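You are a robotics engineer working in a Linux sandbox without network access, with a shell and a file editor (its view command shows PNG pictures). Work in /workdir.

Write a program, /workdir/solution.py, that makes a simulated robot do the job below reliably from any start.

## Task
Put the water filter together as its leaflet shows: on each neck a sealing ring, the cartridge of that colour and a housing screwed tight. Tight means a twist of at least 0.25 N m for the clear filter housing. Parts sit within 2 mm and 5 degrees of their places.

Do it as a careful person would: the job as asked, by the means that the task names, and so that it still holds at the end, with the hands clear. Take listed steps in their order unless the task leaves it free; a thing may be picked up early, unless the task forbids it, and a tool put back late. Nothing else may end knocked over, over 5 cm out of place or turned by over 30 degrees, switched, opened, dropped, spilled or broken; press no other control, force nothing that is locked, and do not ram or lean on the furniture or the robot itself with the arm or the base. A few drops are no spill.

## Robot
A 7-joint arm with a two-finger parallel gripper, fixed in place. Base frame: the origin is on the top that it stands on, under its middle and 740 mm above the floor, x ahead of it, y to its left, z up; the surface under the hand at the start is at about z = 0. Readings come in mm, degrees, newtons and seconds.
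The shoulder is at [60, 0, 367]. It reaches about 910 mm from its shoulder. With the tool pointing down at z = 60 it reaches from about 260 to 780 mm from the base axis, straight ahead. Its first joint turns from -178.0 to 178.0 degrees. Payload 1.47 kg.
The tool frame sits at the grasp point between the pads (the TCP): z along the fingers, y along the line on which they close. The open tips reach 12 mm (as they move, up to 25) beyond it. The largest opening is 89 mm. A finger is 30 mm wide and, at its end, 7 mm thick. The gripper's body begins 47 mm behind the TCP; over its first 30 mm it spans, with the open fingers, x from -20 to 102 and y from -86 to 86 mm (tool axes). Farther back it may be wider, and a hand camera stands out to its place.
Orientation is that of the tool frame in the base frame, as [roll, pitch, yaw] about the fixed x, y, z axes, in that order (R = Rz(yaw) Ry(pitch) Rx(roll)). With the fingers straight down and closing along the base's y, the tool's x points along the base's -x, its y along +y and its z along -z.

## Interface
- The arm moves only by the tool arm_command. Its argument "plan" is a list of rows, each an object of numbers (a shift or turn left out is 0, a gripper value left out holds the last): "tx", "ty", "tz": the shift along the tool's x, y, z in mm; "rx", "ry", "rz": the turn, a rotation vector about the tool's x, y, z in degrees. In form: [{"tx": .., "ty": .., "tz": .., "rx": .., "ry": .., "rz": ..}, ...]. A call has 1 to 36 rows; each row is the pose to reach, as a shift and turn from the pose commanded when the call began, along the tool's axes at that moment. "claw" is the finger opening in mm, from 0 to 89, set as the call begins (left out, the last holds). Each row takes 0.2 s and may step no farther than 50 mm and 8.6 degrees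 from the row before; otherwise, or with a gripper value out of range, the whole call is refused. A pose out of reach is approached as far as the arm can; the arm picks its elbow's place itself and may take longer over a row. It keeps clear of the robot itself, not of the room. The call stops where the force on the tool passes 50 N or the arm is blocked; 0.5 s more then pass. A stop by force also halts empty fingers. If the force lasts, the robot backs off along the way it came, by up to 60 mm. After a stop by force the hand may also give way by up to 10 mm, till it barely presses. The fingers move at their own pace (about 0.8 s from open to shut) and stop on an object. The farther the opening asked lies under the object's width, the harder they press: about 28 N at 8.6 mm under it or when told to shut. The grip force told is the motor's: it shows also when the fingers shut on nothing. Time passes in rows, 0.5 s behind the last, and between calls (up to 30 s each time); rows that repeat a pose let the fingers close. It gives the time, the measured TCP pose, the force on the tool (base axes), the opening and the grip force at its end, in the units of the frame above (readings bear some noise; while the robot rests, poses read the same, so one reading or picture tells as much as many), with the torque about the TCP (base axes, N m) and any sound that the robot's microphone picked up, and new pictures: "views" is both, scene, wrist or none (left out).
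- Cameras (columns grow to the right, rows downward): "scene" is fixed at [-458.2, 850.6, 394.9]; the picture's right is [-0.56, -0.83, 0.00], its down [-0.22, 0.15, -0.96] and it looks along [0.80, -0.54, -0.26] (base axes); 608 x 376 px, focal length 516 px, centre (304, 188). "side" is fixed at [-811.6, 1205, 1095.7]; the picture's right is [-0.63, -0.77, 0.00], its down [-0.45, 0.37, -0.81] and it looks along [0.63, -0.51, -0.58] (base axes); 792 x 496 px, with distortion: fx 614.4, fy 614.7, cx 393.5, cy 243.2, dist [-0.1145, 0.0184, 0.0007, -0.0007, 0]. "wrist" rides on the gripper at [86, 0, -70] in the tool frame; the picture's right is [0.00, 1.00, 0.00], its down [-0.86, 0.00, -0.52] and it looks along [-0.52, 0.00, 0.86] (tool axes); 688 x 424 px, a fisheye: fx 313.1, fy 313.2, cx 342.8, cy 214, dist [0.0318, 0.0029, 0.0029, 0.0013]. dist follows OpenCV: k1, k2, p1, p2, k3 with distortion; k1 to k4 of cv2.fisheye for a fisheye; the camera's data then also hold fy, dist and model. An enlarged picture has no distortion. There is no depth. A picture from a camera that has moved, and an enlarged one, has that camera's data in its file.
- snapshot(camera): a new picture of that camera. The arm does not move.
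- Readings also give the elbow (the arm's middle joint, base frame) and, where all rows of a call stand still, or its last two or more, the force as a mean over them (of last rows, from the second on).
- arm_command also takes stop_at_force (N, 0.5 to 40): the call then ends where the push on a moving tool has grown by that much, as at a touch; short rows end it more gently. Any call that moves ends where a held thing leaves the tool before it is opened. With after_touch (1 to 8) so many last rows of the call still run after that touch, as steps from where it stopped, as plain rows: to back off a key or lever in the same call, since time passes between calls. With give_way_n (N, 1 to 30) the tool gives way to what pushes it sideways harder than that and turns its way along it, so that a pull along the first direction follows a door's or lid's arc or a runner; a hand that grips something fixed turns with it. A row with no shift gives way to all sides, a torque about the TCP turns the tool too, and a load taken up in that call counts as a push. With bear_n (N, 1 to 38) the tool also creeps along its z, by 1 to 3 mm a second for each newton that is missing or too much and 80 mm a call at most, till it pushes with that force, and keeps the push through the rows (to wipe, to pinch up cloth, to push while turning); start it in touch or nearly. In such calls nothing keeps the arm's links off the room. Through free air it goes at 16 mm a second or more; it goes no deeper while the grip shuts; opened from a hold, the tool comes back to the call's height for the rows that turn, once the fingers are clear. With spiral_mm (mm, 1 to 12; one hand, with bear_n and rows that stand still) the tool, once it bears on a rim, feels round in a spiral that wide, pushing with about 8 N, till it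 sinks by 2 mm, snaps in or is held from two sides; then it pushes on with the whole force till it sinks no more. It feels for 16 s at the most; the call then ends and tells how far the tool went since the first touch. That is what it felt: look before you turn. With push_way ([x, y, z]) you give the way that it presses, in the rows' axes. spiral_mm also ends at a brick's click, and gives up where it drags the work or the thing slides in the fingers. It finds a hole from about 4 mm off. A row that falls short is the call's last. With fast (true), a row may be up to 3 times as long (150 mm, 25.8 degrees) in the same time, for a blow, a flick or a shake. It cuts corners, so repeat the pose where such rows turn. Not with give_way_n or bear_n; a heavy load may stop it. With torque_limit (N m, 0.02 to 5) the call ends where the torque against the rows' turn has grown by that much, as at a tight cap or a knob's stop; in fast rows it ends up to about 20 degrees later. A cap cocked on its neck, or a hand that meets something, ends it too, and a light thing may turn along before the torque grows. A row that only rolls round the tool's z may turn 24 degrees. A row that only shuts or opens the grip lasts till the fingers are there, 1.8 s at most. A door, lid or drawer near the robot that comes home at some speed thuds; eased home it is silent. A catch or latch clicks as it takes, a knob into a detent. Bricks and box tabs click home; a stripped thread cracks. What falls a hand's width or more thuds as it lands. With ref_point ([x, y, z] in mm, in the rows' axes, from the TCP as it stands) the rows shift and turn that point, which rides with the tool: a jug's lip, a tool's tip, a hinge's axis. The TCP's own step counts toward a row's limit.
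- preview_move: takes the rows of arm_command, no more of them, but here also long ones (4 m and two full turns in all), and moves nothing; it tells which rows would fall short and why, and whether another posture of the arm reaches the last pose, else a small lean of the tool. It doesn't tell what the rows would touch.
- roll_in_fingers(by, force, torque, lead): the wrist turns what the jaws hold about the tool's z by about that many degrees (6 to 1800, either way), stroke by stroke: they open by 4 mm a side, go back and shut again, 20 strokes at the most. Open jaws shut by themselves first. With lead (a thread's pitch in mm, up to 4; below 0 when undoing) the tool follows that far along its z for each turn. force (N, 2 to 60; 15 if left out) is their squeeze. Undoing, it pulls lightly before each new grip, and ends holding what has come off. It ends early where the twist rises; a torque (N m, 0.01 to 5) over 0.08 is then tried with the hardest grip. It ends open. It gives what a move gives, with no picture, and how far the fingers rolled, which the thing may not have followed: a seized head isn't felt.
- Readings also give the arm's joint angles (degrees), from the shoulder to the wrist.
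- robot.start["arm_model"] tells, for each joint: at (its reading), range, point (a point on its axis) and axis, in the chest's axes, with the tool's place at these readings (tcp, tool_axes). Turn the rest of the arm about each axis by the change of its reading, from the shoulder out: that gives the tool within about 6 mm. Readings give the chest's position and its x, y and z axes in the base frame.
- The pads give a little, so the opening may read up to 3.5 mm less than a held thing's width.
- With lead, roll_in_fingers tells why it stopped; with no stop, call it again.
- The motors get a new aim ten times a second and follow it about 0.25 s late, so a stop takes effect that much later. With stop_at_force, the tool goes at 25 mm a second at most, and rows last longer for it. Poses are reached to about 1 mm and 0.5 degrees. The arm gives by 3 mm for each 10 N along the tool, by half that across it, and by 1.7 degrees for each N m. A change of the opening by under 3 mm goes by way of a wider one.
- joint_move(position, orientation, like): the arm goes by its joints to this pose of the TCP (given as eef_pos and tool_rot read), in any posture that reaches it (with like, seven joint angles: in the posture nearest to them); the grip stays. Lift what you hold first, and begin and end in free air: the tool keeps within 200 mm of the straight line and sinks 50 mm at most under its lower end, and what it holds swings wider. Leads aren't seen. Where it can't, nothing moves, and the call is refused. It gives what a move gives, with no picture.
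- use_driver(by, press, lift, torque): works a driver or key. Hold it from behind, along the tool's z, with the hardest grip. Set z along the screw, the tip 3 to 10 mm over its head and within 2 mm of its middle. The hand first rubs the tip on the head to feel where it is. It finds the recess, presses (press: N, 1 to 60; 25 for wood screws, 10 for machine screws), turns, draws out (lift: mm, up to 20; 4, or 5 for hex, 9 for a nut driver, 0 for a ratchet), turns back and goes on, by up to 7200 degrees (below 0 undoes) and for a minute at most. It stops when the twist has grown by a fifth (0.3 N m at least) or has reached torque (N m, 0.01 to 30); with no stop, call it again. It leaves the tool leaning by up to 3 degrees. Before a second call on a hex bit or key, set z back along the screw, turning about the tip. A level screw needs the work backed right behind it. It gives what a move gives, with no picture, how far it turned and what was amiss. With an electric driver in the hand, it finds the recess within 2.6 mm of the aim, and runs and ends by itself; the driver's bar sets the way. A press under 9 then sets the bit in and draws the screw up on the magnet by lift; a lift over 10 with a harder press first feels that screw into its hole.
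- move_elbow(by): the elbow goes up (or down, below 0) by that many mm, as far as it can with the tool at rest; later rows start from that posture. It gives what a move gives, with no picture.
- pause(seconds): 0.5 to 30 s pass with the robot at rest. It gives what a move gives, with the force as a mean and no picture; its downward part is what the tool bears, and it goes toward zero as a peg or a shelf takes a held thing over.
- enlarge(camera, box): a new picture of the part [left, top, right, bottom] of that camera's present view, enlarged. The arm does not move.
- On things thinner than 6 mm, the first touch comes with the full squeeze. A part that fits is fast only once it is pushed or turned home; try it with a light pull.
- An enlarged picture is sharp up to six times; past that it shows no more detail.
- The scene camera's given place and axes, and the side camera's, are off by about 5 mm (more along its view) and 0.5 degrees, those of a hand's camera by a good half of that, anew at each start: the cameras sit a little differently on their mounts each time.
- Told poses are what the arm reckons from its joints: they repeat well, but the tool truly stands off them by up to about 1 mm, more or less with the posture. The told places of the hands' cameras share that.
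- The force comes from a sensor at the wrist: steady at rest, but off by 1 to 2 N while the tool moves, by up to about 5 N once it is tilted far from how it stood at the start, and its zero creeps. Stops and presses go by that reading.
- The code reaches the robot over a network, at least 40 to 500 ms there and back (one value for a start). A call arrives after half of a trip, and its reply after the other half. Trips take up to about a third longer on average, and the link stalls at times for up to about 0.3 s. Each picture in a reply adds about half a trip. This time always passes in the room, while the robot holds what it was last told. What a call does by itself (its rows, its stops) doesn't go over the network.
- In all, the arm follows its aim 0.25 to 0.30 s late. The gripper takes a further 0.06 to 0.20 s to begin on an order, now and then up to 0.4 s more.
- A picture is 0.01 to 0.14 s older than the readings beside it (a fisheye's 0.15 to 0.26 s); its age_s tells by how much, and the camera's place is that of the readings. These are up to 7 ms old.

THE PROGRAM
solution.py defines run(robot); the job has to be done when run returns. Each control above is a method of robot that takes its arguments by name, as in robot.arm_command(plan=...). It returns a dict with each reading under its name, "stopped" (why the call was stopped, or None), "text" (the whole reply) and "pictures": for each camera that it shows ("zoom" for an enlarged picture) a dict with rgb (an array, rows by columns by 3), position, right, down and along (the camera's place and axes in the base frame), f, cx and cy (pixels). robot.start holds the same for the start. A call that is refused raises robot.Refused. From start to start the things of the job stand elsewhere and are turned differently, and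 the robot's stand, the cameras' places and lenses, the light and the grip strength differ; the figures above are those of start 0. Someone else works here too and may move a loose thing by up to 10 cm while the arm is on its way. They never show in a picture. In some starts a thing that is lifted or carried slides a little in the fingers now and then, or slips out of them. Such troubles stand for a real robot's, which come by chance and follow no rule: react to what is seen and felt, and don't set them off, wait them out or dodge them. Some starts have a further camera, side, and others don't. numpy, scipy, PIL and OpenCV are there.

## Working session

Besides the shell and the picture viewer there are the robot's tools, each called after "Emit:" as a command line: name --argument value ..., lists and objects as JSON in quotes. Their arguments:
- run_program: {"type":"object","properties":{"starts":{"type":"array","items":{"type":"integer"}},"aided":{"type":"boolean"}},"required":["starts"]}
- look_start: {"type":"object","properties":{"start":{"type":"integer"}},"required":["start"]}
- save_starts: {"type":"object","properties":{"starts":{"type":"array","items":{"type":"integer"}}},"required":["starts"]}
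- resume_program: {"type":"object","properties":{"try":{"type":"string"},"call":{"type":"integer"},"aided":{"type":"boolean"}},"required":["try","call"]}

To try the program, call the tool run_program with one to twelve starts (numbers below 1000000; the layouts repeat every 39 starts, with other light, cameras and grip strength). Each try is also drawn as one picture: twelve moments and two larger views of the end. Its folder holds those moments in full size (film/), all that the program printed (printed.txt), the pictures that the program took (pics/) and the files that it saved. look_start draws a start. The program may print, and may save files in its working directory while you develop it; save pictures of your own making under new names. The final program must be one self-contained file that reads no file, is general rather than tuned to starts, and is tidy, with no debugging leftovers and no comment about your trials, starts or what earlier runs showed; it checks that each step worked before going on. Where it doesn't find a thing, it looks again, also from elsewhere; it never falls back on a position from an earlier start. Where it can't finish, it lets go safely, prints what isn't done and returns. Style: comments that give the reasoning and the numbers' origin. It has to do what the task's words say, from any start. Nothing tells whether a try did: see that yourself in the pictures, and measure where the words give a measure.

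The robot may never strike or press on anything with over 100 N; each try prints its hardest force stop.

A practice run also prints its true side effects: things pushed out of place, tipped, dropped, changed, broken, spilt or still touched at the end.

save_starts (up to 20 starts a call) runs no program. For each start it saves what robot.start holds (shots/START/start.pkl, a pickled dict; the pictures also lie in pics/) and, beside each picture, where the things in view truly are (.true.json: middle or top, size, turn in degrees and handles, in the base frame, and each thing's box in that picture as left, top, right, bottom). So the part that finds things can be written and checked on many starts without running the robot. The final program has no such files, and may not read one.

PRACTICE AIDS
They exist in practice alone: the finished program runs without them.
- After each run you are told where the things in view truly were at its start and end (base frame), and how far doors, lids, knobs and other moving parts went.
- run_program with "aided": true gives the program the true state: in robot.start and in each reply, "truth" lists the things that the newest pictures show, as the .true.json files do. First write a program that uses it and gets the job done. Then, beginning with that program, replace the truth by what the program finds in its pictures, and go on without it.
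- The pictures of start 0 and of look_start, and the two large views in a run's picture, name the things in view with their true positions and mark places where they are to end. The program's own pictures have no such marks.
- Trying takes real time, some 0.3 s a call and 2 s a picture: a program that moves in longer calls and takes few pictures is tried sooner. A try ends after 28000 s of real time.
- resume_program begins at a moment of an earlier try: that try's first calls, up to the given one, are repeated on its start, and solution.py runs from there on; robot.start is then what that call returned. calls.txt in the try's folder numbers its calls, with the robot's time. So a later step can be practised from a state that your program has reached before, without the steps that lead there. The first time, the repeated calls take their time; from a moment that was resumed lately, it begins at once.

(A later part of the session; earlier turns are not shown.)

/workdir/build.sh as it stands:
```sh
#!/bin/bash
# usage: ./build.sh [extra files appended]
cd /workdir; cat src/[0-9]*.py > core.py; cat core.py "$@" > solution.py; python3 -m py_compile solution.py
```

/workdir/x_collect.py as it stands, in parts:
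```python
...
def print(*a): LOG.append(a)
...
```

```bash
cd /workdir; pkill -f t_plan.py; cut -c1-330 tA/out.txt | tail -n +3; for r in runs/050_start231 runs/050_start219; do tail -1 $r/log.txt | cut -c1-100; grep -E 'come_ready|REFUSED|STOP|SOUND|!|>fit|>place' $r/log.txt | cut -c1-130 | head -64; done
```

```text
1 0 t964 calls 295 pics 51 sets 1 blind 0 detours 11 hops 58/7 ref 11/0 lev 29 jump 12 short 0 cpu 79  jmax159 tops 232/45 621/78 rows r100 r100 r164 w147 b147 o147 h221 h249 h232 h367 J7x36
7 0 t1104 calls 344 pics 51 sets 1 blind 0 detours 13 hops 78/8 ref 3/0 lev 30 jump 12 short 0 cpu 119  jmax148 tops 302/45 424/58 rows r100 r100 r164 w203 b147 o218 h221 h221 h192 h247 J7x18
18 0 t992 calls 299 pics 51 sets 1 blind 0 detours 10 hops 54/4 ref 4/0 lev 31 jump 12 short 0 cpu 66  jmax152 tops 364/46 rows r364 r100 r100 w147 b147 o147 h222 h249 h121 h252
21 0 t1059 calls 317 pics 47 sets 0 blind 0 detours 9 hops 64/0 ref 14/0 lev 27 jump 11 short 0 cpu 68  jmax170 tops  rows r100 r100 r164 w147 b188 o158 h221 h252 h221 J7x18
24 0 t960 calls 285 pics 51 sets 1 blind 0 detours 8 hops 45/3 ref 1/0 lev 23 jump 11 short 0 cpu 75  jmax164 tops 501/65 rows r100 r100 r100 w74 w176 b147 o147 h222 h249 h247 J7x18
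2 0 t1060 calls 331 pics 47 sets 0 blind 0 detours 11 hops 78/0 ref 9/0 lev 31 jump 12 short 0 cpu 88  jmax166 tops  rows r100 r104 r164 w147 b147 o147 h221 h249 h221 J7x18
6 0 t1117 calls 340 pics 55 sets 2 blind 0 detours 12 hops 65/8 ref 9/0 lev 25 jump 12 short 0 cpu 114  jmax154 tops 382/56 469/62 rows r134 r100 r164 w147 b65 b135 b231 o147 h221 h249 h259 J7x18
13 0 t1152 calls 371 pics 55 sets 2 blind 0 detours 16 hops 87/0 ref 20/2 lev 29 jump 11 short 0 cpu 107  jmax149 tops  rows r100 r134 r149 w338 b147 o147 h221 h339 h54 h94 h221 J7x36
 696  1482 2235 end ((ring, white, housing), (ring, black, housing), (ring, orange, housing))
  34    46   65 >fit (ring, 0)
  41    62   80   >come_ready (ring@[184.1 330.7  21.9]/[-0.  0. 57.])
  48    74   92   come_ready  -> P[184.1 309.4  95. ]/y180.0/l0
  53    82  105  >place (0)
  67   100  131 >fit (ring, 1)
  73   109  143   >come_ready (ring@[279.  330.8  22.1]/[-0.  0. 57.])
  80   121  155   come_ready  -> P[279.  309.5  95.3]/y-0.0/l0
  85   130  167  >place (1)
 128   197  256 >fit (ring, 2)
 140   212  274   >come_ready (ring@[374.  330.7  22. ]/[-0.  0. 57.])
 147   224  289   come_ready  -> P[374.  352.   94.9]/y180.0/l0
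 152   232  304  >place (2)
 162   247  336 >fit (white, 0)
 175   265  354   >come_ready (white@[389.8 -42.2  51.5]/[-0.  0. 57.])
 177   269  359   come_ready  -> P[389.8 -42.1 133.2]/y-22.3/l0
 181   277  368  >place (0)
 192   297  398 >fit (black, 1)
 198   310  411   >come_ready (black@[320.8 -60.   51.4]/[-0.  0. 57.])
 205   322  423   come_ready  -> P[320.7 -59.9 133.1]/y32.0/l0
 209   329  431  >place (1)
 211   329  444   STOP stopped in row 12: the held thing left the tool; the commanded pose is now the measured one
 211   334  444   !travel Trouble('the black cartridge slipped out of the fingers')
 211   334  444  !place Trouble('the black cartridge slipped out of the fingers')
 211   334  444 !fit Trouble('the black cartridge slipped out of the fingers')
 258   392  512 >fit (black, 1)
 265   406  530   >come_ready (black@[350.1  18.6  27.5]/[16. 55.  0.])
 265   406  530   >come_ready (black@[350.1  18.6  27.5]/[16. 55.  0.])
 273   421  556   STOP stopped in row 9: the held thing left the tool; the commanded pose is now the measured one
 273   424  556   !travel Trouble('the black cartridge slipped out of the fingers')
 273   424  556  !set_down Trouble('the black cartridge slipped out of the fingers')
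 273   424  556 !fit Trouble('the black cartridge slipped out of the fingers')
 341   519  672 >fit (orange, 2)
 348   534  686   >come_ready (orange@[ 360.  -251.    51.7]/[ 0.  0. 57.])
 355   545  698   come_ready  -> P[ 360.  -251.   133.4]/y5.1/l0
 359   552  706  >place (2)
 370   573  744 >fit (black, 1)
 381   589  759   >come_ready (black@[353.7  18.   27.3]/[15. 55.  0.])
 381   589  759   >come_ready (black@[353.7  18.   27.3]/[15. 55.  0.])
 391   611  790   REFUSED joint_move it found no way there; nothing moved [-56.   5.   1. 140. -85. -42.  44.] [ 488. -222.  322.]
 391   611  791   REFUSED joint_move it found no way there; nothing moved [-55.   4.  -1. 138. -84. -41.  44.] [ 490. -250.  338.]
 391   611  791   REFUSED joint_move it found no way there; nothing moved [-55.   5.   3. 142. -87. -41.  42.] [ 489. -195.  305.]
 391   611  792   REFUSED joint_move it found no way there; nothing moved [-55.   4.   2. 140. -86. -43.  42.] [ 496. -201.  330.]
 391   611  792   REFUSED joint_move it found no way there; nothing moved [-57.   6.   2. 141. -85. -40.  46.] [ 480. -231.  307.]
 391   611  793   REFUSED joint_move it found no way there; nothing moved [-55.   5.   2. 140. -86. -41.  44.] [ 492. -211.  314.]
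 415   640  828   >come_ready (black@[ 502.7 -222.    39.1]/[-0.  0. 57.])
 424   655  844   come_ready  -> P[ 502.6 -221.9  120.8]/y-71.6/l0
 428   662  852  >place (1)
 439   681  886 >fit (housing, 0)
 451   698  904   >come_ready (housing@[395.7 244.7  62.5]/[-0.  0. 57.])
 453   702  910   come_ready  -> P[395.7 244.7 149.5]/y-8.9/l0
 457   709  919  >place (0)
 505   875 1164 >fit (housing, 1)
 512   885 1174   >come_ready (housing@[221.9 419.8  62.7]/[-0.  0. 57.])
 518   904 1202  >place (1)
 522   920 1242   REFUSED joint_move it found no way there; nothing moved [100. -26. -37. 143. 112. -31. 119.] [383. 272. 343.]
 522   920 1243   REFUSED joint_move it found no way there; nothing moved [100. -27. -39. 141. 113. -30. 119.] [390. 279. 353.]
 522   920 1243   REFUSED joint_move it found no way there; nothing moved [101. -25. -35. 144. 110. -30. 117.] [369. 289. 342.]
 522   920 1244   REFUSED joint_move it found no way there; nothing moved [101. -27. -36. 143. 111. -32. 117.] [374. 284. 353.]
 522   920 1244   REFUSED joint_move it found no way there; nothing moved [ 98. -25. -36. 144. 111. -29. 121.] [385. 274. 339.]
 522   920 1244   REFUSED joint_move it found no way there; nothing moved [100. -25. -36. 143. 110. -30. 119.] [380. 287. 349.]
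 524   923 1248   REFUSED joint_move it found no way there; nothing moved [ 81. -27. -31. 143. 123. -35. 120.] [409. 182. 344.]
 524   923 1248   REFUSED joint_move it found no way there; nothing moved [ 82. -28. -33. 141. 124. -33. 121.] [417. 188. 355.]
 524   923 1248   REFUSED joint_move it found no way there; nothing moved [ 82. -27. -29. 144. 121. -33. 118.] [401. 199. 343.]
 524   923 1249   REFUSED joint_move it found no way there; nothing moved [ 82. -28. -30. 143. 122. -35. 118.] [403. 193. 353.]
 535  1187 1778 end ((ring, white, housing), (ring, black, housing), (ring, orange, housing))
  44    54   74 >fit (ring, 0)
  51    68   88   >come_ready (ring@[399.1 139.   21.8]/[ 0. -0. 57.])
  56    75   96   come_ready  -> P[384.  124.   94.8]/y-45.0/l0
  61    84  108  >place (0)
  71    98  129 >fit (ring, 1)
  77   106  138   >come_ready (ring@[466.4  71.8  22. ]/[ 0. -0. 57.])
  83   118  151   come_ready  -> P[451.3  56.7  95.1]/y-45.0/l0
  88   126  161  >place (1)
 102   145  194 >fit (ring, 2)
 114   162  214   >come_ready (ring@[533.7   4.9  22. ]/[ 0. -0. 57.])
 121   174  227   come_ready  -> P[548.7  19.9  95. ]/y-45.0/l0
 126   182  240  >place (2)
 180   271  375 >fit (white, 0)
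 193   291  393   >come_ready (white@[  55.4 -414.9   15.8]/[-36. -45.  -0.])
 193   291  393   >come_ready (white@[  55.4 -414.9   15.8]/[-36. -45.  -0.])
 214   326  431   >come_ready (white@[  66.5 -508.8   39.4]/[ 0.  0. 57.])
 216   333  441   come_ready  -> P[  66.6 -508.7  121.1]/y-44.3/l0
 220   340  446  >place (0)
 232   363  482 >fit (black, 1)
 238   373  493   >come_ready (black@[ 325.6 -136.8   51.2]/[ 0.  0. 57.])
 246   383  503   come_ready  -> P[ 325.7 -136.7  132.9]/y-87.3/l0
 250   390  511  >place (1)
 261   409  549 >fit (orange, 2)
 273   424  566   >come_ready (orange@[ 250.5 -284.8   51.9]/[ 0. -0. 57.])
 280   434  576   come_ready  -> P[ 250.6 -284.8  133.6]/y-11.2/l0
 284   442  584  >place (2)
 295   464  629 >fit (housing, 0)
 307   480  648   >come_ready (housing@[327.1 201.   50.9]/[ 0.  0. 57.])
 309   484  654   come_ready  -> P[327.1 201.  137.8]/y-8.0/l0
 313   492  662  >place (0)
 356   647  886 >fit (housing, 1)
 363   656  898   >come_ready (housing@[428.3 208.9  62.7]/[ 0. -0. 57.])
 370   670  915   come_ready  -> P[428.4 208.8 149.7]/y-75.4/l0
 374   677  924  >place (1)
 432   892 1288 >fit (housing, 2)
 445   908 1306   >come_ready (housing@[684.9  31.7  50.8]/[ 0. -0. 57.])
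 451   928 1335  >place (2)
 454   945 1369   REFUSED joint_move it found no way there; nothing moved [ 38. -18. -39. 131.  97. -21.  12.] [ 554. -170.  439.]
 454   945 1370   REFUSED joint_move it found no way there; nothing moved [ 38. -19. -41. 129.  99. -19.  13.] [ 559. -179.  454.]
 454   945 1370   REFUSED joint_move it found no way there; nothing moved [ 39. -18. -37. 132.  95. -19.  11.] [ 563. -141.  436.]
 454   945 1371   REFUSED joint_move it found no way there; nothing moved [ 39. -20. -37. 131.  97. -21.  11.] [ 559. -153.  450.]
 454   945 1371   REFUSED joint_move it found no way there; nothing moved [ 36. -18. -38. 131.  97. -19.  14.] [ 556. -170.  434.]
 454   945 1372   REFUSED joint_move it found no way there; nothing moved [ 39. -18. -38. 130.  96. -20.  13.] [ 564. -156.  445.]
 457   950 1378   REFUSED joint_move it found no way there; nothing moved [ 20. -27. -32. 143. 110. -29.  14.] [ 420. -243.  371.]
 457   950 1378   REFUSED joint_move it found no way there; nothing moved [ 20. -28. -34. 141. 111. -27.  14.] [ 427. -249.  383.]
 457   950 1378   REFUSED joint_move it found no way there; nothing moved [ 21. -27. -30. 144. 108. -28.  12.] [ 433. -224.  370.]
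 457   950 1379   REFUSED joint_move it found no way there; nothing moved [ 21. -28. -30. 143. 109. -29.  12.] [ 428. -231.  382.]
 457   950 1379   REFUSED joint_move it found no way there; nothing moved [ 18. -26. -31. 143. 109. -27.  16.] [ 422. -244.  367.]
 457   950 1380   REFUSED joint_move it found no way there; nothing moved [ 20. -26. -31. 142. 108. -28.  14.] [ 433. -236.  377.]
 459   952 1383   REFUSED joint_move it found no way there; nothing moved [ 36. -28. -39. 139. 113. -35.  15.] [ 446. -195.  373.]
 459   952 1383   REFUSED joint_move it found no way there; nothing moved [ 36. -29. -41. 137. 114. -33.  16.] [ 454. -200.  383.]
 459   952 1384   REFUSED joint_move it found no way there; nothing moved [ 37. -28. -37. 140. 111. -33.  14.] [ 457. -175.  373.]
 459   952 1384   REFUSED joint_move it found no way there; nothing moved [ 37. -29. -37. 139. 112. -35.  14.] [ 453. -182.  383.]
 459   952 1385   REFUSED joint_move it found no way there; nothing moved [ 34. -27. -38. 139. 113. -33.  17.] [ 449. -196.  371.]
 459   952 1385   REFUSED joint_move it found no way there; nothing moved [ 37. -27. -38. 139. 112. -34.  16.] [ 458. -187.  380.]
 461   955 1388   REFUSED joint_move it found no way there; nothing moved [ 39. -31. -21. 123. 120. -25.  16.] [533. -28. 580.]
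 461   955 1388   REFUSED joint_move it found no way there; nothing moved [ 39. -32. -23. 121. 121. -23.  16.] [537. -36. 599.]
 461   955 1389   REFUSED joint_move it found no way there; nothing moved [ 40. -31. -19. 124. 118. -24.  14.] [535.  -1. 580.]
 461   955 1389   REFUSED joint_move it found no way there; nothing moved [ 40. -33. -19. 123. 119. -25.  14.] [528. -13. 592.]
 461   955 1389   REFUSED joint_move it found no way there; nothing moved [ 37. -31. -20. 123. 119. -23.  18.] [538. -27. 578.]
 461   955 1390   REFUSED joint_move it found no way there; nothing moved [ 39. -31. -20. 122. 118. -24.  16.] [538. -13. 588.]
 468   967 1405   REFUSED joint_move it found no way there; nothing moved [-104.  -47.   45.  149. -147.  -72.   23.] [222. -87. 3
```

```bash
cd /workdir; awk '$1>=85 && $1<=128' runs/050_start231/log.txt | grep -vE 'pic|joint_move|travel' | cut -c1-190 | head -40; echo; awk '$1>=126 && $1<=180' runs/050_start219/log.txt | grep -vE 'pic|joint_move|travel' | cut -c1-190 | head -40
```

```text
  85   130  167   claw (0.00) -> None | P[279.4 309.3  45.3]/y0.2/l0 w11.2 F [ 0.1 -0.3  0.3] J [  5.  70.  68. 122.  96. -61. -58.] None
  85   130  167  take  -> True
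  85   130  167  >place (1)
  87   137  177   >align (1)
  88   137  179    fit_part  -> (ring@[219.  131.6  77.7]/[-1.  0. 57.], 1.00)
  88   137  179    held ring@[  0.  -21.3  23. ]/[  0.   0. -57.] => ring@[  0.1 -20.7  22.9]/[  1.   0. -57.]
  88   137  179    fit_base  -> (P[218.8 130.9   0. ]/y-90.1/l0, 0.95)
  91   141  186   feel (P[219.6 151.5  77. ]/y179.7/l1) -> True | P[219.6 151.5  81.6]/y179.7/l1 w11.2 F [ 0.2 -0.2  0.5] J [ -2.  22.  59. 155. 126. -23. 106.] stopped in row 11: the force 
  91   141  186   >release ()
  92   143  187    claw (24.00) -> None | P[219.6 151.6  81.5]/y179.7/l1 w23.9 F [0.1 0.1 0.3] J [ -2.  22.  59. 155. 126. -23. 106.] None
  94   145  189   release  -> ring@[218.8 130.9  58.7]/[-0.  0. 57.]
  94   145  189  place  -> ring@[218.8 130.9  58.7]/[-0.  0. 57.]
  94   145  189  >sits_home (ring@[218.8 130.9  58.7]/[-0.  0. 57.], 1)
  95   145  191   fit_part  -> (ring@[219.  130.7  45. ]/[ 2.  1. 57.], 0.63)
 110   164  213   fit_base  -> (P[218.8 130.8   0. ]/y-90.1/l0, 0.97)
 110   164  214   fit_part  -> (ring@[218.7 131.   48.9]/[-1. 14. 55.], 0.96)
 110   164  214  sits_home  -> False
 110   164  214  >examine (ring@[218.8 130.9  58.7]/[-0.  0. 57.])
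 116   173  227   measure_part (ring@[219.  130.8  49.4]/[-1. 15. 55.], 0.84)
 116   173  227  >press_ring (ring@[219.  130.8  49.4]/[-1. 15. 55.], 1)
 117   177  230   claw (46.00) -> None | P[221.  156.3 180.9]/y84.6/l15 w46.1 F [0.2 0.2 0. ] J [ 53. -24.  -2. 165. -11.  52. -26.] None
 125   194  250   feel (P[218.8 130.8  66.3]/y-13.1/l0) -> False | P[218.8 129.9  67.3]/y-13.1/l0 w46.4 F [ 1.2 -0.1  2. ] J [ 161.  -38. -107.  165.   93.  -36.  -31.] None
 127   197  254  >sits_home (ring@[219.  130.8  49.4]/[-1. 15. 55.], 1)
 128   197  256   fit_part  -> (ring@[218.9 130.3  42. ]/[ 1. -0. 57.], 0.98)
 128   197  256  sits_home  -> True
 128   197  256 >fit (ring, 2)
 128   197  256  >examine (ring@[374.3 331.   21.1]/[ 2. -1. 57.])

 126   182  240   claw (0.00) -> None | P[549.2  19.6  45.6]/y-45.0/l0 w10.9 F [ 0.2 -0.3  0.2] J [-31.  75.  62.  87. 109. -64. -88.] None
 126   182  240  take  -> True
 126   182  240  >place (2)
 128   188  253   >align (2)
 129   188  255    fit_part  -> (ring@[222.8 -86.7  78.4]/[-1. -7. 57.], 1.00)
 129   188  255    held ring@[ 0.  21.3 23. ]/[  0.   0. -57.] => ring@[-0.6 20.8 21.9]/[  7.  -1. -57.]
 129   188  255    fit_base  -> (P[283.5 -27.7   0. ]/y-135.5/l0, 0.89)
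 136   200  280    fit_part  -> (ring@[222.7 -86.9  78.3]/[ 1. -1. 57.], 1.00)
 136   200  280    held ring@[-0.6 20.8 21.9]/[  7.  -1. -57.] => ring@[-1.  21.  21.6]/[  7.  -2. -57.]
 136   200  280    fit_base  -> (P[283.2 -27.6   0. ]/y-135.2/l0, 1.00)
 139   204  287   feel (P[ 234.2 -104.4   76.2]/y-150.6/l7) -> True | P[ 234.7 -105.1   83. ]/y-150.6/l7 w10.9 F [-0.1 -0.5  1.2] J [-74.  28.  67. 160. 110. -33.  29.] stopped in row 9: the
 141   207  294   feel (P[ 234.2 -104.4   76.2]/y-150.6/l7) -> True | P[ 235.  -103.8   83. ]/y-150.6/l7 w10.9 F [ 0.1 -0.2  0.8] J [-74.  28.  67. 160. 110. -33.  30.] stopped in row 5: the
 143   210  299   feel (P[ 234.2 -104.4   76.2]/y-150.6/l7) -> True | P[ 233.8 -104.4   83. ]/y-150.6/l7 w10.9 F [-0.1 -0.2  0.9] J [-74.  28.  66. 160. 110. -33.  29.] stopped in row 6: the
 143   210  299   >release ()
 144   211  302    claw (24.00) -> None | P[ 233.8 -104.3   82.9]/y-150.6/l7 w24.2 F [ 0.  -0.3  0.3] J [-74.  28.  66. 160. 110. -33.  29.] None
 146   213  304   release  -> ring@[222.3 -87.5  60.8]/[ 0.  0. 57.]
 146   213  304  place  -> ring@[222.3 -87.5  60.8]/[ 0.  0. 57.]
 146   213  304  >sits_home (ring@[222.3 -87.5  60.8]/[ 0.  0. 57.], 2)
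 147   213  305   fit_part  -> (ring@[223.  -87.3  45.7]/[ 0. -0. 57.], 0.75)
 162   236  332   fit_base  -> (P[282.7 -27.4   0. ]/y-135.3/l0, 0.98)
 162   236  333   fit_part  -> (ring@[222.2 -87.3  49.6]/[-9. -6. 56.], 0.84)
 162   236  333  sits_home  -> False
 162   236  333  >examine (ring@[222.3 -87.5  60.8]/[ 0.  0. 57.])
 168   247  348   measure_part (ring@[222.4 -87.5  50.4]/[-9. -6. 56.], 0.81)
 168   247  348  >press_ring (ring@[222.4 -87.5  50.4]/[-9. -6. 56.], 2)
 169   251  350   claw (46.00) -> None | P[ 238.6 -140.9  172.9]/y-73.3/l30 w46.0 F [-0.2 -0.4  0.3] J [-45.  -7.  -4. 153.  13.  62.  16.] None
 177   269  370   feel (P[222.3 -87.2  66.3]/y-102.2/l0) -> False | P[223.  -87.4  67.4]/y-102.0/l0 w46.4 F [-0.2 -0.4  4.3] J [  94.  -32. -106.  170.   92.  -30.   -4.] None
 179   271  373  >sits_home (ring@[222.4 -87.5  50.4]/[-9. -6. 56.], 2)
 180   271  375   fit_part  -> (ring@[222.7 -87.   42.1]/[-0. -0. 57.], 0.95)
 180   271  375  sits_home  -> True
 180   271  375 >fit (white, 0)
 180   271  375  >examine (white@[  55.2 -414.6   18.3]/[36. 45.  1.])
```

```bash
cd /workdir; ./build.sh; rm -rf src_051; cp -r src src_051; cmp solution.py core.py; python3 -m pyflakes solution.py 2>/dev/null | head; awk 'length>150' solution.py | wc -l; wc -l solution.py; pgrep -fa python | head -3
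```

```text
0
2282 solution.py
```

Emit:
run_program --starts '[234,235,236,237,238,239,240,241,242,243]'

```text
start 234: the program ran to its end; ended at 960 s after 454 calls; force stops 0; side effects: none; picture: runs/051_start234/film.png
truly, at the start (base frame, mm): red sealing ring middle [184.0, 530.0, 22.0], turned 90.0 degrees; white filter cartridge middle [384.0, 108.0, 52.0], turned 119.0 degrees; red sealing ring middle [279.0, 530.0, 22.0], turned 90.0 degrees; black filter cartridge middle [264.0, 60.0, 52.0], turned -94.0 degrees; red sealing ring middle [374.0, 530.0, 22.0], turned 90.0 degrees; orange filter cartridge middle [247.0, -81.0, 40.0], turned 91.0 degrees; clear filter housing middle [99.0, 533.0, 51.0], turned 123.0 degrees; clear filter housing middle [330.0, 618.0, 63.0], turned 112.0 degrees; clear filter housing middle [378.0, 316.0, 63.0], turned -161.0 degrees; filter base middle [213.0, 300.0, 79.0], turned -90.0 degrees
truly, at the end (base frame, mm): red sealing ring middle [219.0, 415.0, 42.0], turned -117.0 degrees; white filter cartridge middle [219.0, 415.0, 80.0], turned -35.0 degrees; red sealing ring middle [219.0, 330.0, 42.0], turned -105.0 degrees; black filter cartridge middle [218.0, 330.0, 80.0], turned 129.0 degrees; red sealing ring middle [218.0, 245.0, 42.0], turned -148.0 degrees; orange filter cartridge middle [219.0, 245.0, 80.0], turned -171.0 degrees; clear filter housing middle [219.0, 415.0, 95.0], turned -136.0 degrees; clear filter housing middle [218.0, 245.0, 95.0], turned -100.0 degrees; clear filter housing middle [219.0, 330.0, 95.0], turned -89.0 degrees; filter base middle [213.0, 300.0, 79.0], turned -90.0 degrees; green parts board middle [279.0, 315.0, 10.0], turned -90.0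 degrees; filter leaflet middle [549.0, 270.0, 133.0], turned -89.0 degrees
The filter is put together.

start 235: the program ran to its end; ended at 1447 s after 562 calls; force stops 0; side effects: none; picture: runs/051_start235/film.png
truly, at the start (base frame, mm): red sealing ring middle [399.0, 139.0, 22.0], turned 45.0 degrees; white filter cartridge middle [281.0, -237.0, 52.0], turned -157.0 degrees; red sealing ring middle [466.0, 71.0, 22.0], turned 45.0 degrees; black filter cartridge middle [385.0, -141.0, 52.0], turned -175.0 degrees; red sealing ring middle [533.0, 4.0, 22.0], turned 45.0 degrees; orange filter cartridge middle [83.0, -292.0, 52.0], turned 29.0 degrees; clear filter housing middle [472.0, 177.0, 63.0], turned -47.0 degrees; clear filter housing middle [778.0, 57.0, 26.0], turned 107.0 degrees; clear filter housing middle [445.0, -31.0, 63.0], turned 72.0 degrees; filter base middle [257.0, -44.0, 79.0], turned -135.0 degrees; green parts board middle [314.0, -81.0, 10.0], turned -135.0 degrees; filter leaflet middle [500.0, -289.0, 133.0], turned -134.0 degrees; red napkin middle [666.0, 295.0, 15.0], its own corners [[728.0, 288.0, 1.0], [729.0, 212.0, 1.0], [562.0, 259.0, 6.0], [681.0, 425.0, 1.0]], 35% lying open
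truly, at the end (base frame, mm): red sealing ring middle [342.0, 32.0, 42.0], turned -162.0 degrees; white filter cartridge middle [342.0, 31.0, 80.0], turned 71.0 degrees; red sealing ring middle [283.0, -28.0, 42.0], turned 179.0 degrees; black filter cartridge middle [282.0, -28.0, 80.0], turned 29.0 degrees; red sealing ring middle [221.0, -87.0, 42.0], turned 71.0 degrees; orange filter cartridge middle [221.0, -87.0, 80.0], turned -170.0 degrees; clear filter housing middle [282.0, -28.0, 95.0], turned 146.0 degrees; clear filter housing middle [221.0, -87.0, 95.0], turned 110.0 degrees; clear filter housing middle [342.0, 31.0, 95.0], turned -112.0 degrees; filter base middle [256.0, -44.0, 79.0], turned -136.0 degrees; green parts board middle [314.0, -81.0, 10.0], turned -135.0 degrees; filter leaflet middle [500.0, -289.0, 133.0], turned -134.0 degrees
The filter is put together.

start 236: the program ran to its end; ended at 1316 s after 566 calls; force stops 0; side effects: none; picture: runs/051_start236/film.png
truly, at the start (base frame, mm): red sealing ring middle [328.0, 68.0, 22.0], turned 45.0 degrees; white filter cartridge middle [247.0, -264.0, 52.0], turned 120.0 degrees; red sealing ring middle [395.0, 1.0, 22.0], turned 45.0 degrees; black filter cartridge middle [206.0, -383.0, 52.0], turned 47.0 degrees; red sealing ring middle [462.0, -67.0, 22.0], turned 45.0 degrees; orange filter cartridge middle [-137.0, -294.0, 40.0], turned -21.0 degrees; clear filter housing middle [335.0, -108.0, 63.0], turned -128.0 degrees; clear filter housing middle [350.0, 162.0, 63.0], turned -162.0 degrees; clear filter housing middle [552.0, -27.0, 63.0], turned 180.0 degrees; red napkin middle [595.0, 225.0, 15.0], its own corners [[657.0, 217.0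, 1.0], [659.0, 142.0, 1.0], [492.0, 189.0, 6.0], [610.0, 355.0, 1.0]], 35% lying open
truly, at the end (base frame, mm): red sealing ring middle [267.0, -34.0, 42.0], turned 178.0 degrees; white filter cartridge middle [268.0, -34.0, 80.0], turned 25.0 degrees; red sealing ring middle [209.0, -95.0, 42.0], turned -62.0 degrees; black filter cartridge middle [209.0, -94.0, 80.0], turned -123.0 degrees; red sealing ring middle [148.0, -155.0, 42.0], turned 150.0 degrees; orange filter cartridge middle [148.0, -155.0, 80.0], turned -32.0 degrees; clear filter housing middle [268.0, -34.0, 95.0], turned -89.0 degrees; clear filter housing middle [208.0, -95.0, 95.0], turned 101.0 degrees; clear filter housing middle [149.0, -155.0, 95.0], turned 41.0 degrees; filter base middle [183.0, -111.0, 79.0], turned -135.0 degrees; green parts board middle [243.0, -151.0, 10.0], turned -135.0 degrees; filter leaflet middle [422.0, -374.0, 133.0], turned -135.0 degrees
The filter is put together.

start 237: the program ran to its end; ended at 914 s after 418 calls; force stops 0; side effects: none; picture: runs/051_start237/film.png
truly, at the start (base frame, mm): red sealing ring middle [530.0, -184.0, 22.0], turned 0.0 degrees; white filter cartridge middle [143.0, -382.0, 52.0], turned -98.0 degrees; red sealing ring middle [530.0, -279.0, 22.0], turned 0.0 degrees; black filter cartridge middle [212.0, -411.0, 52.0], turned -119.0 degrees; red sealing ring middle [530.0, -374.0, 22.0], turned 0.0 degrees; orange filter cartridge middle [59.0, -340.0, 52.0], turned -178.0 degrees; clear filter housing middle [619.0, -100.0, 51.0], turned 138.0 degrees; clear filter housing middle [604.0, -456.0, 51.0], turned -176.0 degrees; clear filter housing middle [434.0, -347.0, 63.0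], turned 176.0 degrees; filter base middle [300.0, -213.0, 79.0], turned -180.0 degrees; green parts board middle [315.0, -279.0, 10.0], turned -180.0 degrees
truly, at the end (base frame, mm): red sealing ring middle [416.0, -218.0, 42.0], turned 179.0 degrees; white filter cartridge middle [415.0, -219.0, 80.0], turned 146.0 degrees; red sealing ring middle [330.0, -218.0, 42.0], turned -180.0 degrees; black filter cartridge middle [330.0, -218.0, 80.0], turned 86.0 degrees; red sealing ring middle [244.0, -219.0, 42.0], turned -118.0 degrees; orange filter cartridge middle [245.0, -219.0, 80.0], turned -87.0 degrees; clear filter housing middle [330.0, -218.0, 95.0], turned -104.0 degrees; clear filter housing middle [245.0, -219.0, 95.0], turned -73.0 degrees; clear filter housing middle [415.0, -218.0, 95.0], turned -17.0 degrees; filter base middle [300.0, -212.0, 79.0], turned -180.0 degrees; green parts board middle [315.0, -279.0, 10.0], turned 180.0 degrees; filter leaflet middle [326.0, -557.0, 133.0], turned -177.0 degrees
The filter is put together.

start 238: the program ran to its end; ended at 1622 s after 828 calls; force stops 0; side effects: none; picture: runs/051_start238/film.png
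truly, at the start (base frame, mm): red sealing ring middle [184.0, 430.0, 22.0], turned 90.0 degrees; white filter cartridge middle [262.0, -214.0, 16.0], turned 172.0 degrees; red sealing ring middle [279.0, 430.0, 22.0], turned 90.0 degrees; black filter cartridge middle [381.0, -10.0, 52.0], turned 175.0 degrees; red sealing ring middle [374.0, 430.0, 22.0], turned 90.0 degrees; orange filter cartridge middle [366.0, -154.0, 52.0], turned 154.0 degrees; clear filter housing middle [311.0, 292.0, 63.0], turned -43.0 degrees; clear filter housing middle [192.0, 507.0, 63.0], turned 147.0 degrees; clear filter housing middle [524.0, 634.0, 26.0], turned 94.0 degrees; filter base middle [213.0, 200.0, 79.0], turned -90.0 degrees; green parts board middle [279.0, 215.0, 10.0], turned -90.0 degrees
truly, at the end (base frame, mm): red sealing ring middle [218.0, 316.0, 42.0], turned 91.0 degrees; white filter cartridge middle [219.0, 316.0, 80.0], turned 67.0 degrees; red sealing ring middle [219.0, 230.0, 42.0], turned -122.0 degrees; black filter cartridge middle [219.0, 231.0, 80.0], turned -48.0 degrees; red sealing ring middle [219.0, 145.0, 42.0], turned -45.0 degrees; orange filter cartridge middle [219.0, 145.0, 80.0], turned -43.0 degrees; clear filter housing middle [219.0, 315.0, 95.0], turned 124.0 degrees; clear filter housing middle [219.0, 230.0, 95.0], turned -68.0 degrees; clear filter housing middle [219.0, 145.0, 95.0], turned -60.0 degrees; filter base middle [213.0, 200.0, 79.0], turned -90.0 degrees; green parts board middle [279.0, 215.0, 10.0], turned -90.0 degrees; filter leaflet middle [564.0, 225.0, 133.0], turned -90.0 degrees
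Looking again, because the fingers missed the housing
Looking again, because the housing is no longer where it was
Looking again, because the housing is no longer where it was
Looking again, because the fingers met something on the way to the housing
The filter is put together.

start 239: the program ran to its end; ended at 985 s after 457 calls; force stops 0; side effects: none; picture: runs/051_start239/film.png
truly, at the start (base frame, mm): red sealing ring middle [530.0, -184.0, 22.0], turned 0.0 degrees; white filter cartridge middle [72.0, -486.0, 16.0], turned 0.0 degrees; red sealing ring middle [530.0, -279.0, 22.0], turned 0.0 degrees; black filter cartridge middle [278.0, -331.0, 52.0], turned -85.0 degrees; red sealing ring middle [530.0, -374.0, 22.0], turned 0.0 degrees; orange filter cartridge middle [346.0, -356.0, 52.0], turned 126.0 degrees; clear filter housing middle [610.0, -197.0, 63.0], turned -37.0 degrees; clear filter housing middle [644.0, -279.0, 63.0], turned 159.0 degrees; clear filter housing middle [752.0, -460.0, 25.0], turned -123.0 degrees; filter base middle [300.0, -213.0, 79.0], turned -180.0 degrees; green parts board middle [315.0, -279.0, 10.0], turned -180.0 degrees; filter leaflet middle [374.0, -556.0, 133.0], turned -176.0 degrees; red napkin middle [830.0, -262.0, 15.0], its own corners [[868.0, -311.0, 1.0], [816.0, -365.0, 1.0], [731.0, -214.0, 6.0], [932.0, -180.0, 1.0]], 35% lying open
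truly, at the end (base frame, mm): red sealing ring middle [415.0, -219.0, 42.0], turned -1.0 degrees; white filter cartridge middle [415.0, -219.0, 80.0], turned 121.0 degrees; red sealing ring middle [330.0, -218.0, 42.0], turned 179.0 degrees; black filter cartridge middle [330.0, -219.0, 80.0], turned 77.0 degrees; red sealing ring middle [245.0, -218.0, 42.0], turned 180.0 degrees; orange filter cartridge middle [245.0, -219.0, 80.0], turned -48.0 degrees; clear filter housing middle [415.0, -219.0, 95.0], turned 118.0 degrees; clear filter housing middle [330.0, -219.0, 95.0], turned -47.0 degrees; clear filter housing middle [245.0, -219.0, 95.0], turned 26.0 degrees; filter base middle [300.0, -213.0, 79.0], turned 180.0 degrees; green parts board middle [315.0, -279.0, 10.0], turned 180.0 degrees; filter leaflet middle [374.0, -556.0, 133.0], turned -176.0 degrees
The filter is put together.

start 240: the program ran to its end; ended at 1832 s after 975 calls; force stops 0; side effects: none; picture: runs/051_start240/film.png
truly, at the start (base frame, mm): red sealing ring middle [363.0, 103.0, 22.0], turned 45.0 degrees; white filter cartridge middle [81.0, -389.0, 52.0], turned 79.0 degrees; red sealing ring middle [431.0, 36.0, 22.0], turned 45.0 degrees; black filter cartridge middle [218.0, -478.0, 16.0], turned -133.0 degrees; red sealing ring middle [498.0, -31.0, 22.0], turned 45.0 degrees; orange filter cartridge middle [11.0, -368.0, 52.0], turned 18.0 degrees; clear filter housing middle [494.0, 126.0, 63.0], turned -129.0 degrees; clear filter housing middle [394.0, -103.0, 63.0], turned 10.0 degrees; clear filter housing middle [603.0, 26.0, 63.0], turned 4.0 degrees; filter base middle [222.0, -80.0, 79.0], turned -135.0 degrees
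truly, at the end (base frame, mm): red sealing ring middle [308.0, -3.0, 42.0], turned 0.0 degrees; white filter cartridge middle [307.0, -3.0, 80.0], turned 53.0 degrees; red sealing ring middle [247.0, -63.0, 42.0], turned -76.0 degrees; black filter cartridge middle [421.0, -546.0, 16.0], turned -45.0 degrees; red sealing ring middle [187.0, -123.0, 42.0], turned 120.0 degrees; orange filter cartridge middle [187.0, -123.0, 80.0], turned -106.0 degrees; clear filter housing middle [494.0, 126.0, 63.0], turned -129.0 degrees; clear filter housing middle [394.0, -103.0, 63.0], turned 10.0 degrees; clear filter housing middle [603.0, 26.0, 63.0], turned 4.0 degrees; red napkin middle [631.0, 260.0, 15.0], its own corners [[693.0, 252.0, 1.0], [694.0, 177.0, 1.0], [527.0, 224.0, 6.0], [645.0, 390.0, 1.0]], 35% lying open; filter base middle [222.0, -80.0, 79.0], turned -135.0 degrees; green parts board middle [279.0, -116.0, 10.0], turned -135.0 degrees
Looking again, because the white cartridge slipped out of the fingers
Looking again, because the black cartridge slipped out of the fingers
Looking again, because the black cartridge slipped out of the fingers
Looking again, because the black cartridge is not to be seen
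Looking again, because the black cartridge is not where it was seen
Looking again, because the camera can't get to the black cartridge
Looking again, because the black cartridge is not to be seen
Looking again, because the black cartridge is not to be seen
Looking again, because the camera can't get to the black cartridge
Looking again, because the black cartridge is not to be seen
Looking again, because the black cartridge is not where it was seen
Not done: the housing of neck 1 from the inlet
Not done: the cartridge of neck 2 from the inlet
Not done: the housing of neck 2 from the inlet
Not done: the housing of neck 3 from the inlet

start 241: the program ran to its end; ended at 1964 s after 725 calls; force stops 0; side effects: none; picture: runs/051_start241/film.png
truly, at the start (base frame, mm): red sealing ring middle [328.0, 68.0, 22.0], turned 45.0 degrees; white filter cartridge middle [-110.0, -303.0, 52.0], turned 81.0 degrees; red sealing ring middle [395.0, 1.0, 22.0], turned 45.0 degrees; black filter cartridge middle [140.0, -453.0, 52.0], turned -84.0 degrees; red sealing ring middle [462.0, -67.0, 22.0], turned 45.0 degrees; orange filter cartridge middle [25.0, -448.0, 52.0], turned 3.0 degrees; clear filter housing middle [337.0, 261.0, 26.0], turned -135.0 degrees; clear filter housing middle [580.0, -68.0, 51.0], turned -115.0 degrees; clear filter housing middle [356.0, -134.0, 63.0], turned -109.0 degrees; filter leaflet middle [436.0, -342.0, 133.0], turned -137.0 degrees; green parts board middle [243.0, -151.0, 10.0], turned -135.0 degrees; filter base middle [186.0, -115.0, 79.0], turned -135.0 degrees
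truly, at the end (base frame, mm): red sealing ring middle [261.0, -28.0, 42.0], turned -118.0 degrees; white filter cartridge middle [262.0, -28.0, 80.0], turned -128.0 degrees; red sealing ring middle [203.0, -90.0, 42.0], turned -59.0 degrees; black filter cartridge middle [203.0, -89.0, 80.0], turned 117.0 degrees; red sealing ring middle [143.0, -151.0, 42.0], turned 166.0 degrees; orange filter cartridge middle [144.0, -151.0, 80.0], turned 23.0 degrees; clear filter housing middle [144.0, -151.0, 95.0], turned 118.0 degrees; clear filter housing middle [203.0, -90.0, 95.0], turned -114.0 degrees; clear filter housing middle [262.0, -28.0, 95.0], turned 106.0 degrees; filter base middle [178.0, -107.0, 79.0], turned -134.0 degrees; green parts board middle [244.0, -151.0, 10.0], turned -135.0 degrees; filter leaflet middle [436.0, -342.0, 133.0], turned -137.0 degrees
Looking again, because the filter base could not be measured
The filter is put together.

start 242: the program ran to its end; ended at 1024 s after 432 calls; force stops 0; side effects: none; picture: runs/051_start242/film.png
truly, at the start (base frame, mm): red sealing ring middle [530.0, -184.0, 22.0], turned 0.0 degrees; white filter cartridge middle [-10.0, -307.0, 52.0], turned -146.0 degrees; red sealing ring middle [530.0, -279.0, 22.0], turned 0.0 degrees; black filter cartridge middle [-23.0, -247.0, 52.0], turned -145.0 degrees; red sealing ring middle [530.0, -374.0, 22.0], turned 0.0 degrees; orange filter cartridge middle [363.0, -409.0, 52.0], turned -160.0 degrees; clear filter housing middle [648.0, -172.0, 63.0], turned 137.0 degrees; clear filter housing middle [630.0, -279.0, 63.0], turned 0.0 degrees; clear filter housing middle [650.0, -353.0, 63.0], turned 140.0 degrees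; filter base middle [300.0, -213.0, 79.0], turned -180.0 degrees; green parts board middle [315.0, -279.0, 10.0], turned -180.0 degrees; filter leaflet middle [260.0, -555.0, 133.0], turned 178.0 degrees
truly, at the end (base frame, mm): red sealing ring middle [415.0, -219.0, 42.0], turned 0.0 degrees; white filter cartridge middle [415.0, -219.0, 80.0], turned 11.0 degrees; red sealing ring middle [330.0, -219.0, 42.0], turned 149.0 degrees; black filter cartridge middle [329.0, -219.0, 80.0], turned 39.0 degrees; red sealing ring middle [244.0, -220.0, 42.0], turned 120.0 degrees; orange filter cartridge middle [245.0, -219.0, 80.0], turned -62.0 degrees; clear filter housing middle [329.0, -219.0, 95.0], turned -96.0 degrees; clear filter housing middle [414.0, -219.0, 95.0], turned 153.0 degrees; clear filter housing middle [244.0, -219.0, 95.0], turned -65.0 degrees; filter base middle [300.0, -213.0, 79.0], turned 180.0 degrees; green parts board middle [315.0, -279.0, 10.0], turned 180.0 degrees; filter leaflet middle [260.0, -555.0, 133.0], turned 178.0 degrees
Looking again, because the white cartridge is not where it was seen
The filter is put together.

start 243: the program ran to its end; ended at 1130 s after 551 calls; force stops 0; side effects: none; picture: runs/051_start243/film.png
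truly, at the start (base frame, mm): red sealing ring middle [530.0, -184.0, 22.0], turned 0.0 degrees; white filter cartridge middle [117.0, -399.0, 52.0], turned 98.0 degrees; red sealing ring middle [530.0, -279.0, 22.0], turned 0.0 degrees; black filter cartridge middle [-51.0, -296.0, 52.0], turned -53.0 degrees; red sealing ring middle [530.0, -374.0, 22.0], turned 0.0 degrees; orange filter cartridge middle [301.0, -332.0, 52.0], turned 76.0 degrees; clear filter housing middle [654.0, -521.0, 26.0], turned 8.0 degrees; clear filter housing middle [652.0, -297.0, 63.0], turned 168.0 degrees; clear filter housing middle [461.0, -310.0, 63.0], turned 0.0 degrees; filter leaflet middle [298.0, -558.0, 133.0], turned 176.0 degrees; green parts board middle [315.0, -279.0, 10.0], turned -180.0 degrees; filter base middle [300.0, -213.0, 79.0], turned -180.0 degrees
truly, at the end (base frame, mm): red sealing ring middle [414.0, -219.0, 42.0], turned 179.0 degrees; white filter cartridge middle [415.0, -219.0, 80.0], turned -46.0 degrees; red sealing ring middle [329.0, -218.0, 42.0], turned 180.0 degrees; black filter cartridge middle [330.0, -218.0, 80.0], turned 102.0 degrees; red sealing ring middle [244.0, -218.0, 42.0], turned 178.0 degrees; orange filter cartridge middle [245.0, -218.0, 80.0], turned -95.0 degrees; clear filter housing middle [245.0, -218.0, 95.0], turned 110.0 degrees; clear filter housing middle [330.0, -219.0, 95.0], turned -35.0 degrees; clear filter housing middle [415.0, -219.0, 95.0], turned -14.0 degrees; filter base middle [300.0, -212.0, 79.0], turned 180.0 degrees; green parts board middle [315.0, -279.0, 10.0], turned 180.0 degrees; filter leaflet middle [298.0, -558.0, 133.0], turned 176.0 degrees
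Looking again, because the housing slipped out of the fingers
Looking again, because the housing has shifted in the fingers
The filter is put together.
```

```bash
cd /workdir; cmp solution.py runs/051_start243/solution.py && echo same; grep -n -i -E 'trial|start [0-9]|run [0-9]|debug|earlier|open\(|pickle|truth' solution.py | head; grep -c 'print(' solution.py; ls runs/051_start240/film; python3 - <<'EOF'
import cv2,glob,numpy as np
ims=[]
for s in range(234,244):
    im=cv2.imread(f'runs/051_start{s}/film.png'); h,w=im.shape[:2]
    if s==234: print(h,w)
EOF
```

```text
same
838:        """The best pose near `start` and its match, by random trials that close in on the best so far."""
3
00_0s.png
01_46s.png
02_100s.png
03_168s.png
04_276s.png
05_429s.png
06_658s.png
07_821s.png
08_1017s.png
09_1254s.png
10_1546s.png
11_1832s.png
1000 1280
```

View /workdir/runs/051_start240/film.png

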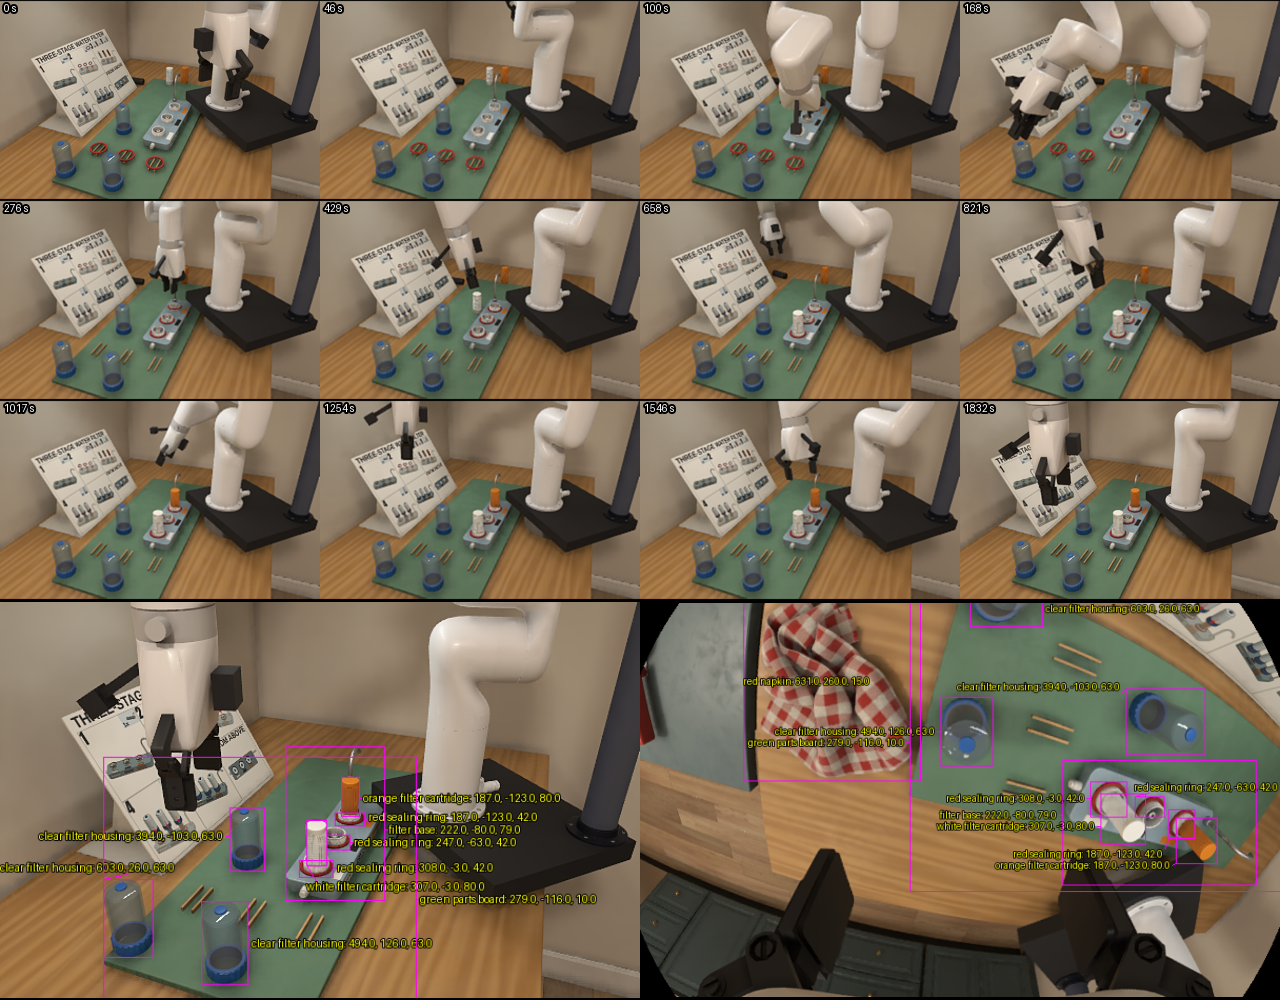

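```bash
cd /workdir; python3 - <<'EOF'
import cv2,glob,numpy as np
ims=[]
for s in (234,235,236,237,238,239,241,242,243):
    f=sorted(glob.glob(f'runs/051_start{s}/film/*.png'))[-1]
    im=cv2.resize(cv2.imread(f),(600,375),interpolation=cv2.INTER_AREA); cv2.putText(im,str(s),(5,24),0,.8,(0,255,255),2); ims.append(im)
cv2.imwrite('m_end.png',np.vstack([np.hstack(ims[i:i+3]) for i in (0,3,6)]))
EOF
for s in 234 235 236 237 238 239 241 242 243; do echo $s $(grep -c 'torque asked' runs/051_start$s/calls.txt); done; grep -m2 roll_in runs/051_start234/calls.txt | cut -c1-250
```

```text
234 0
235 0
236 0
237 0
238 0
239 0
241 0
242 0
243 0
257 474.5 s roll_in_fingers
259 489.6 s roll_in_fingers
```

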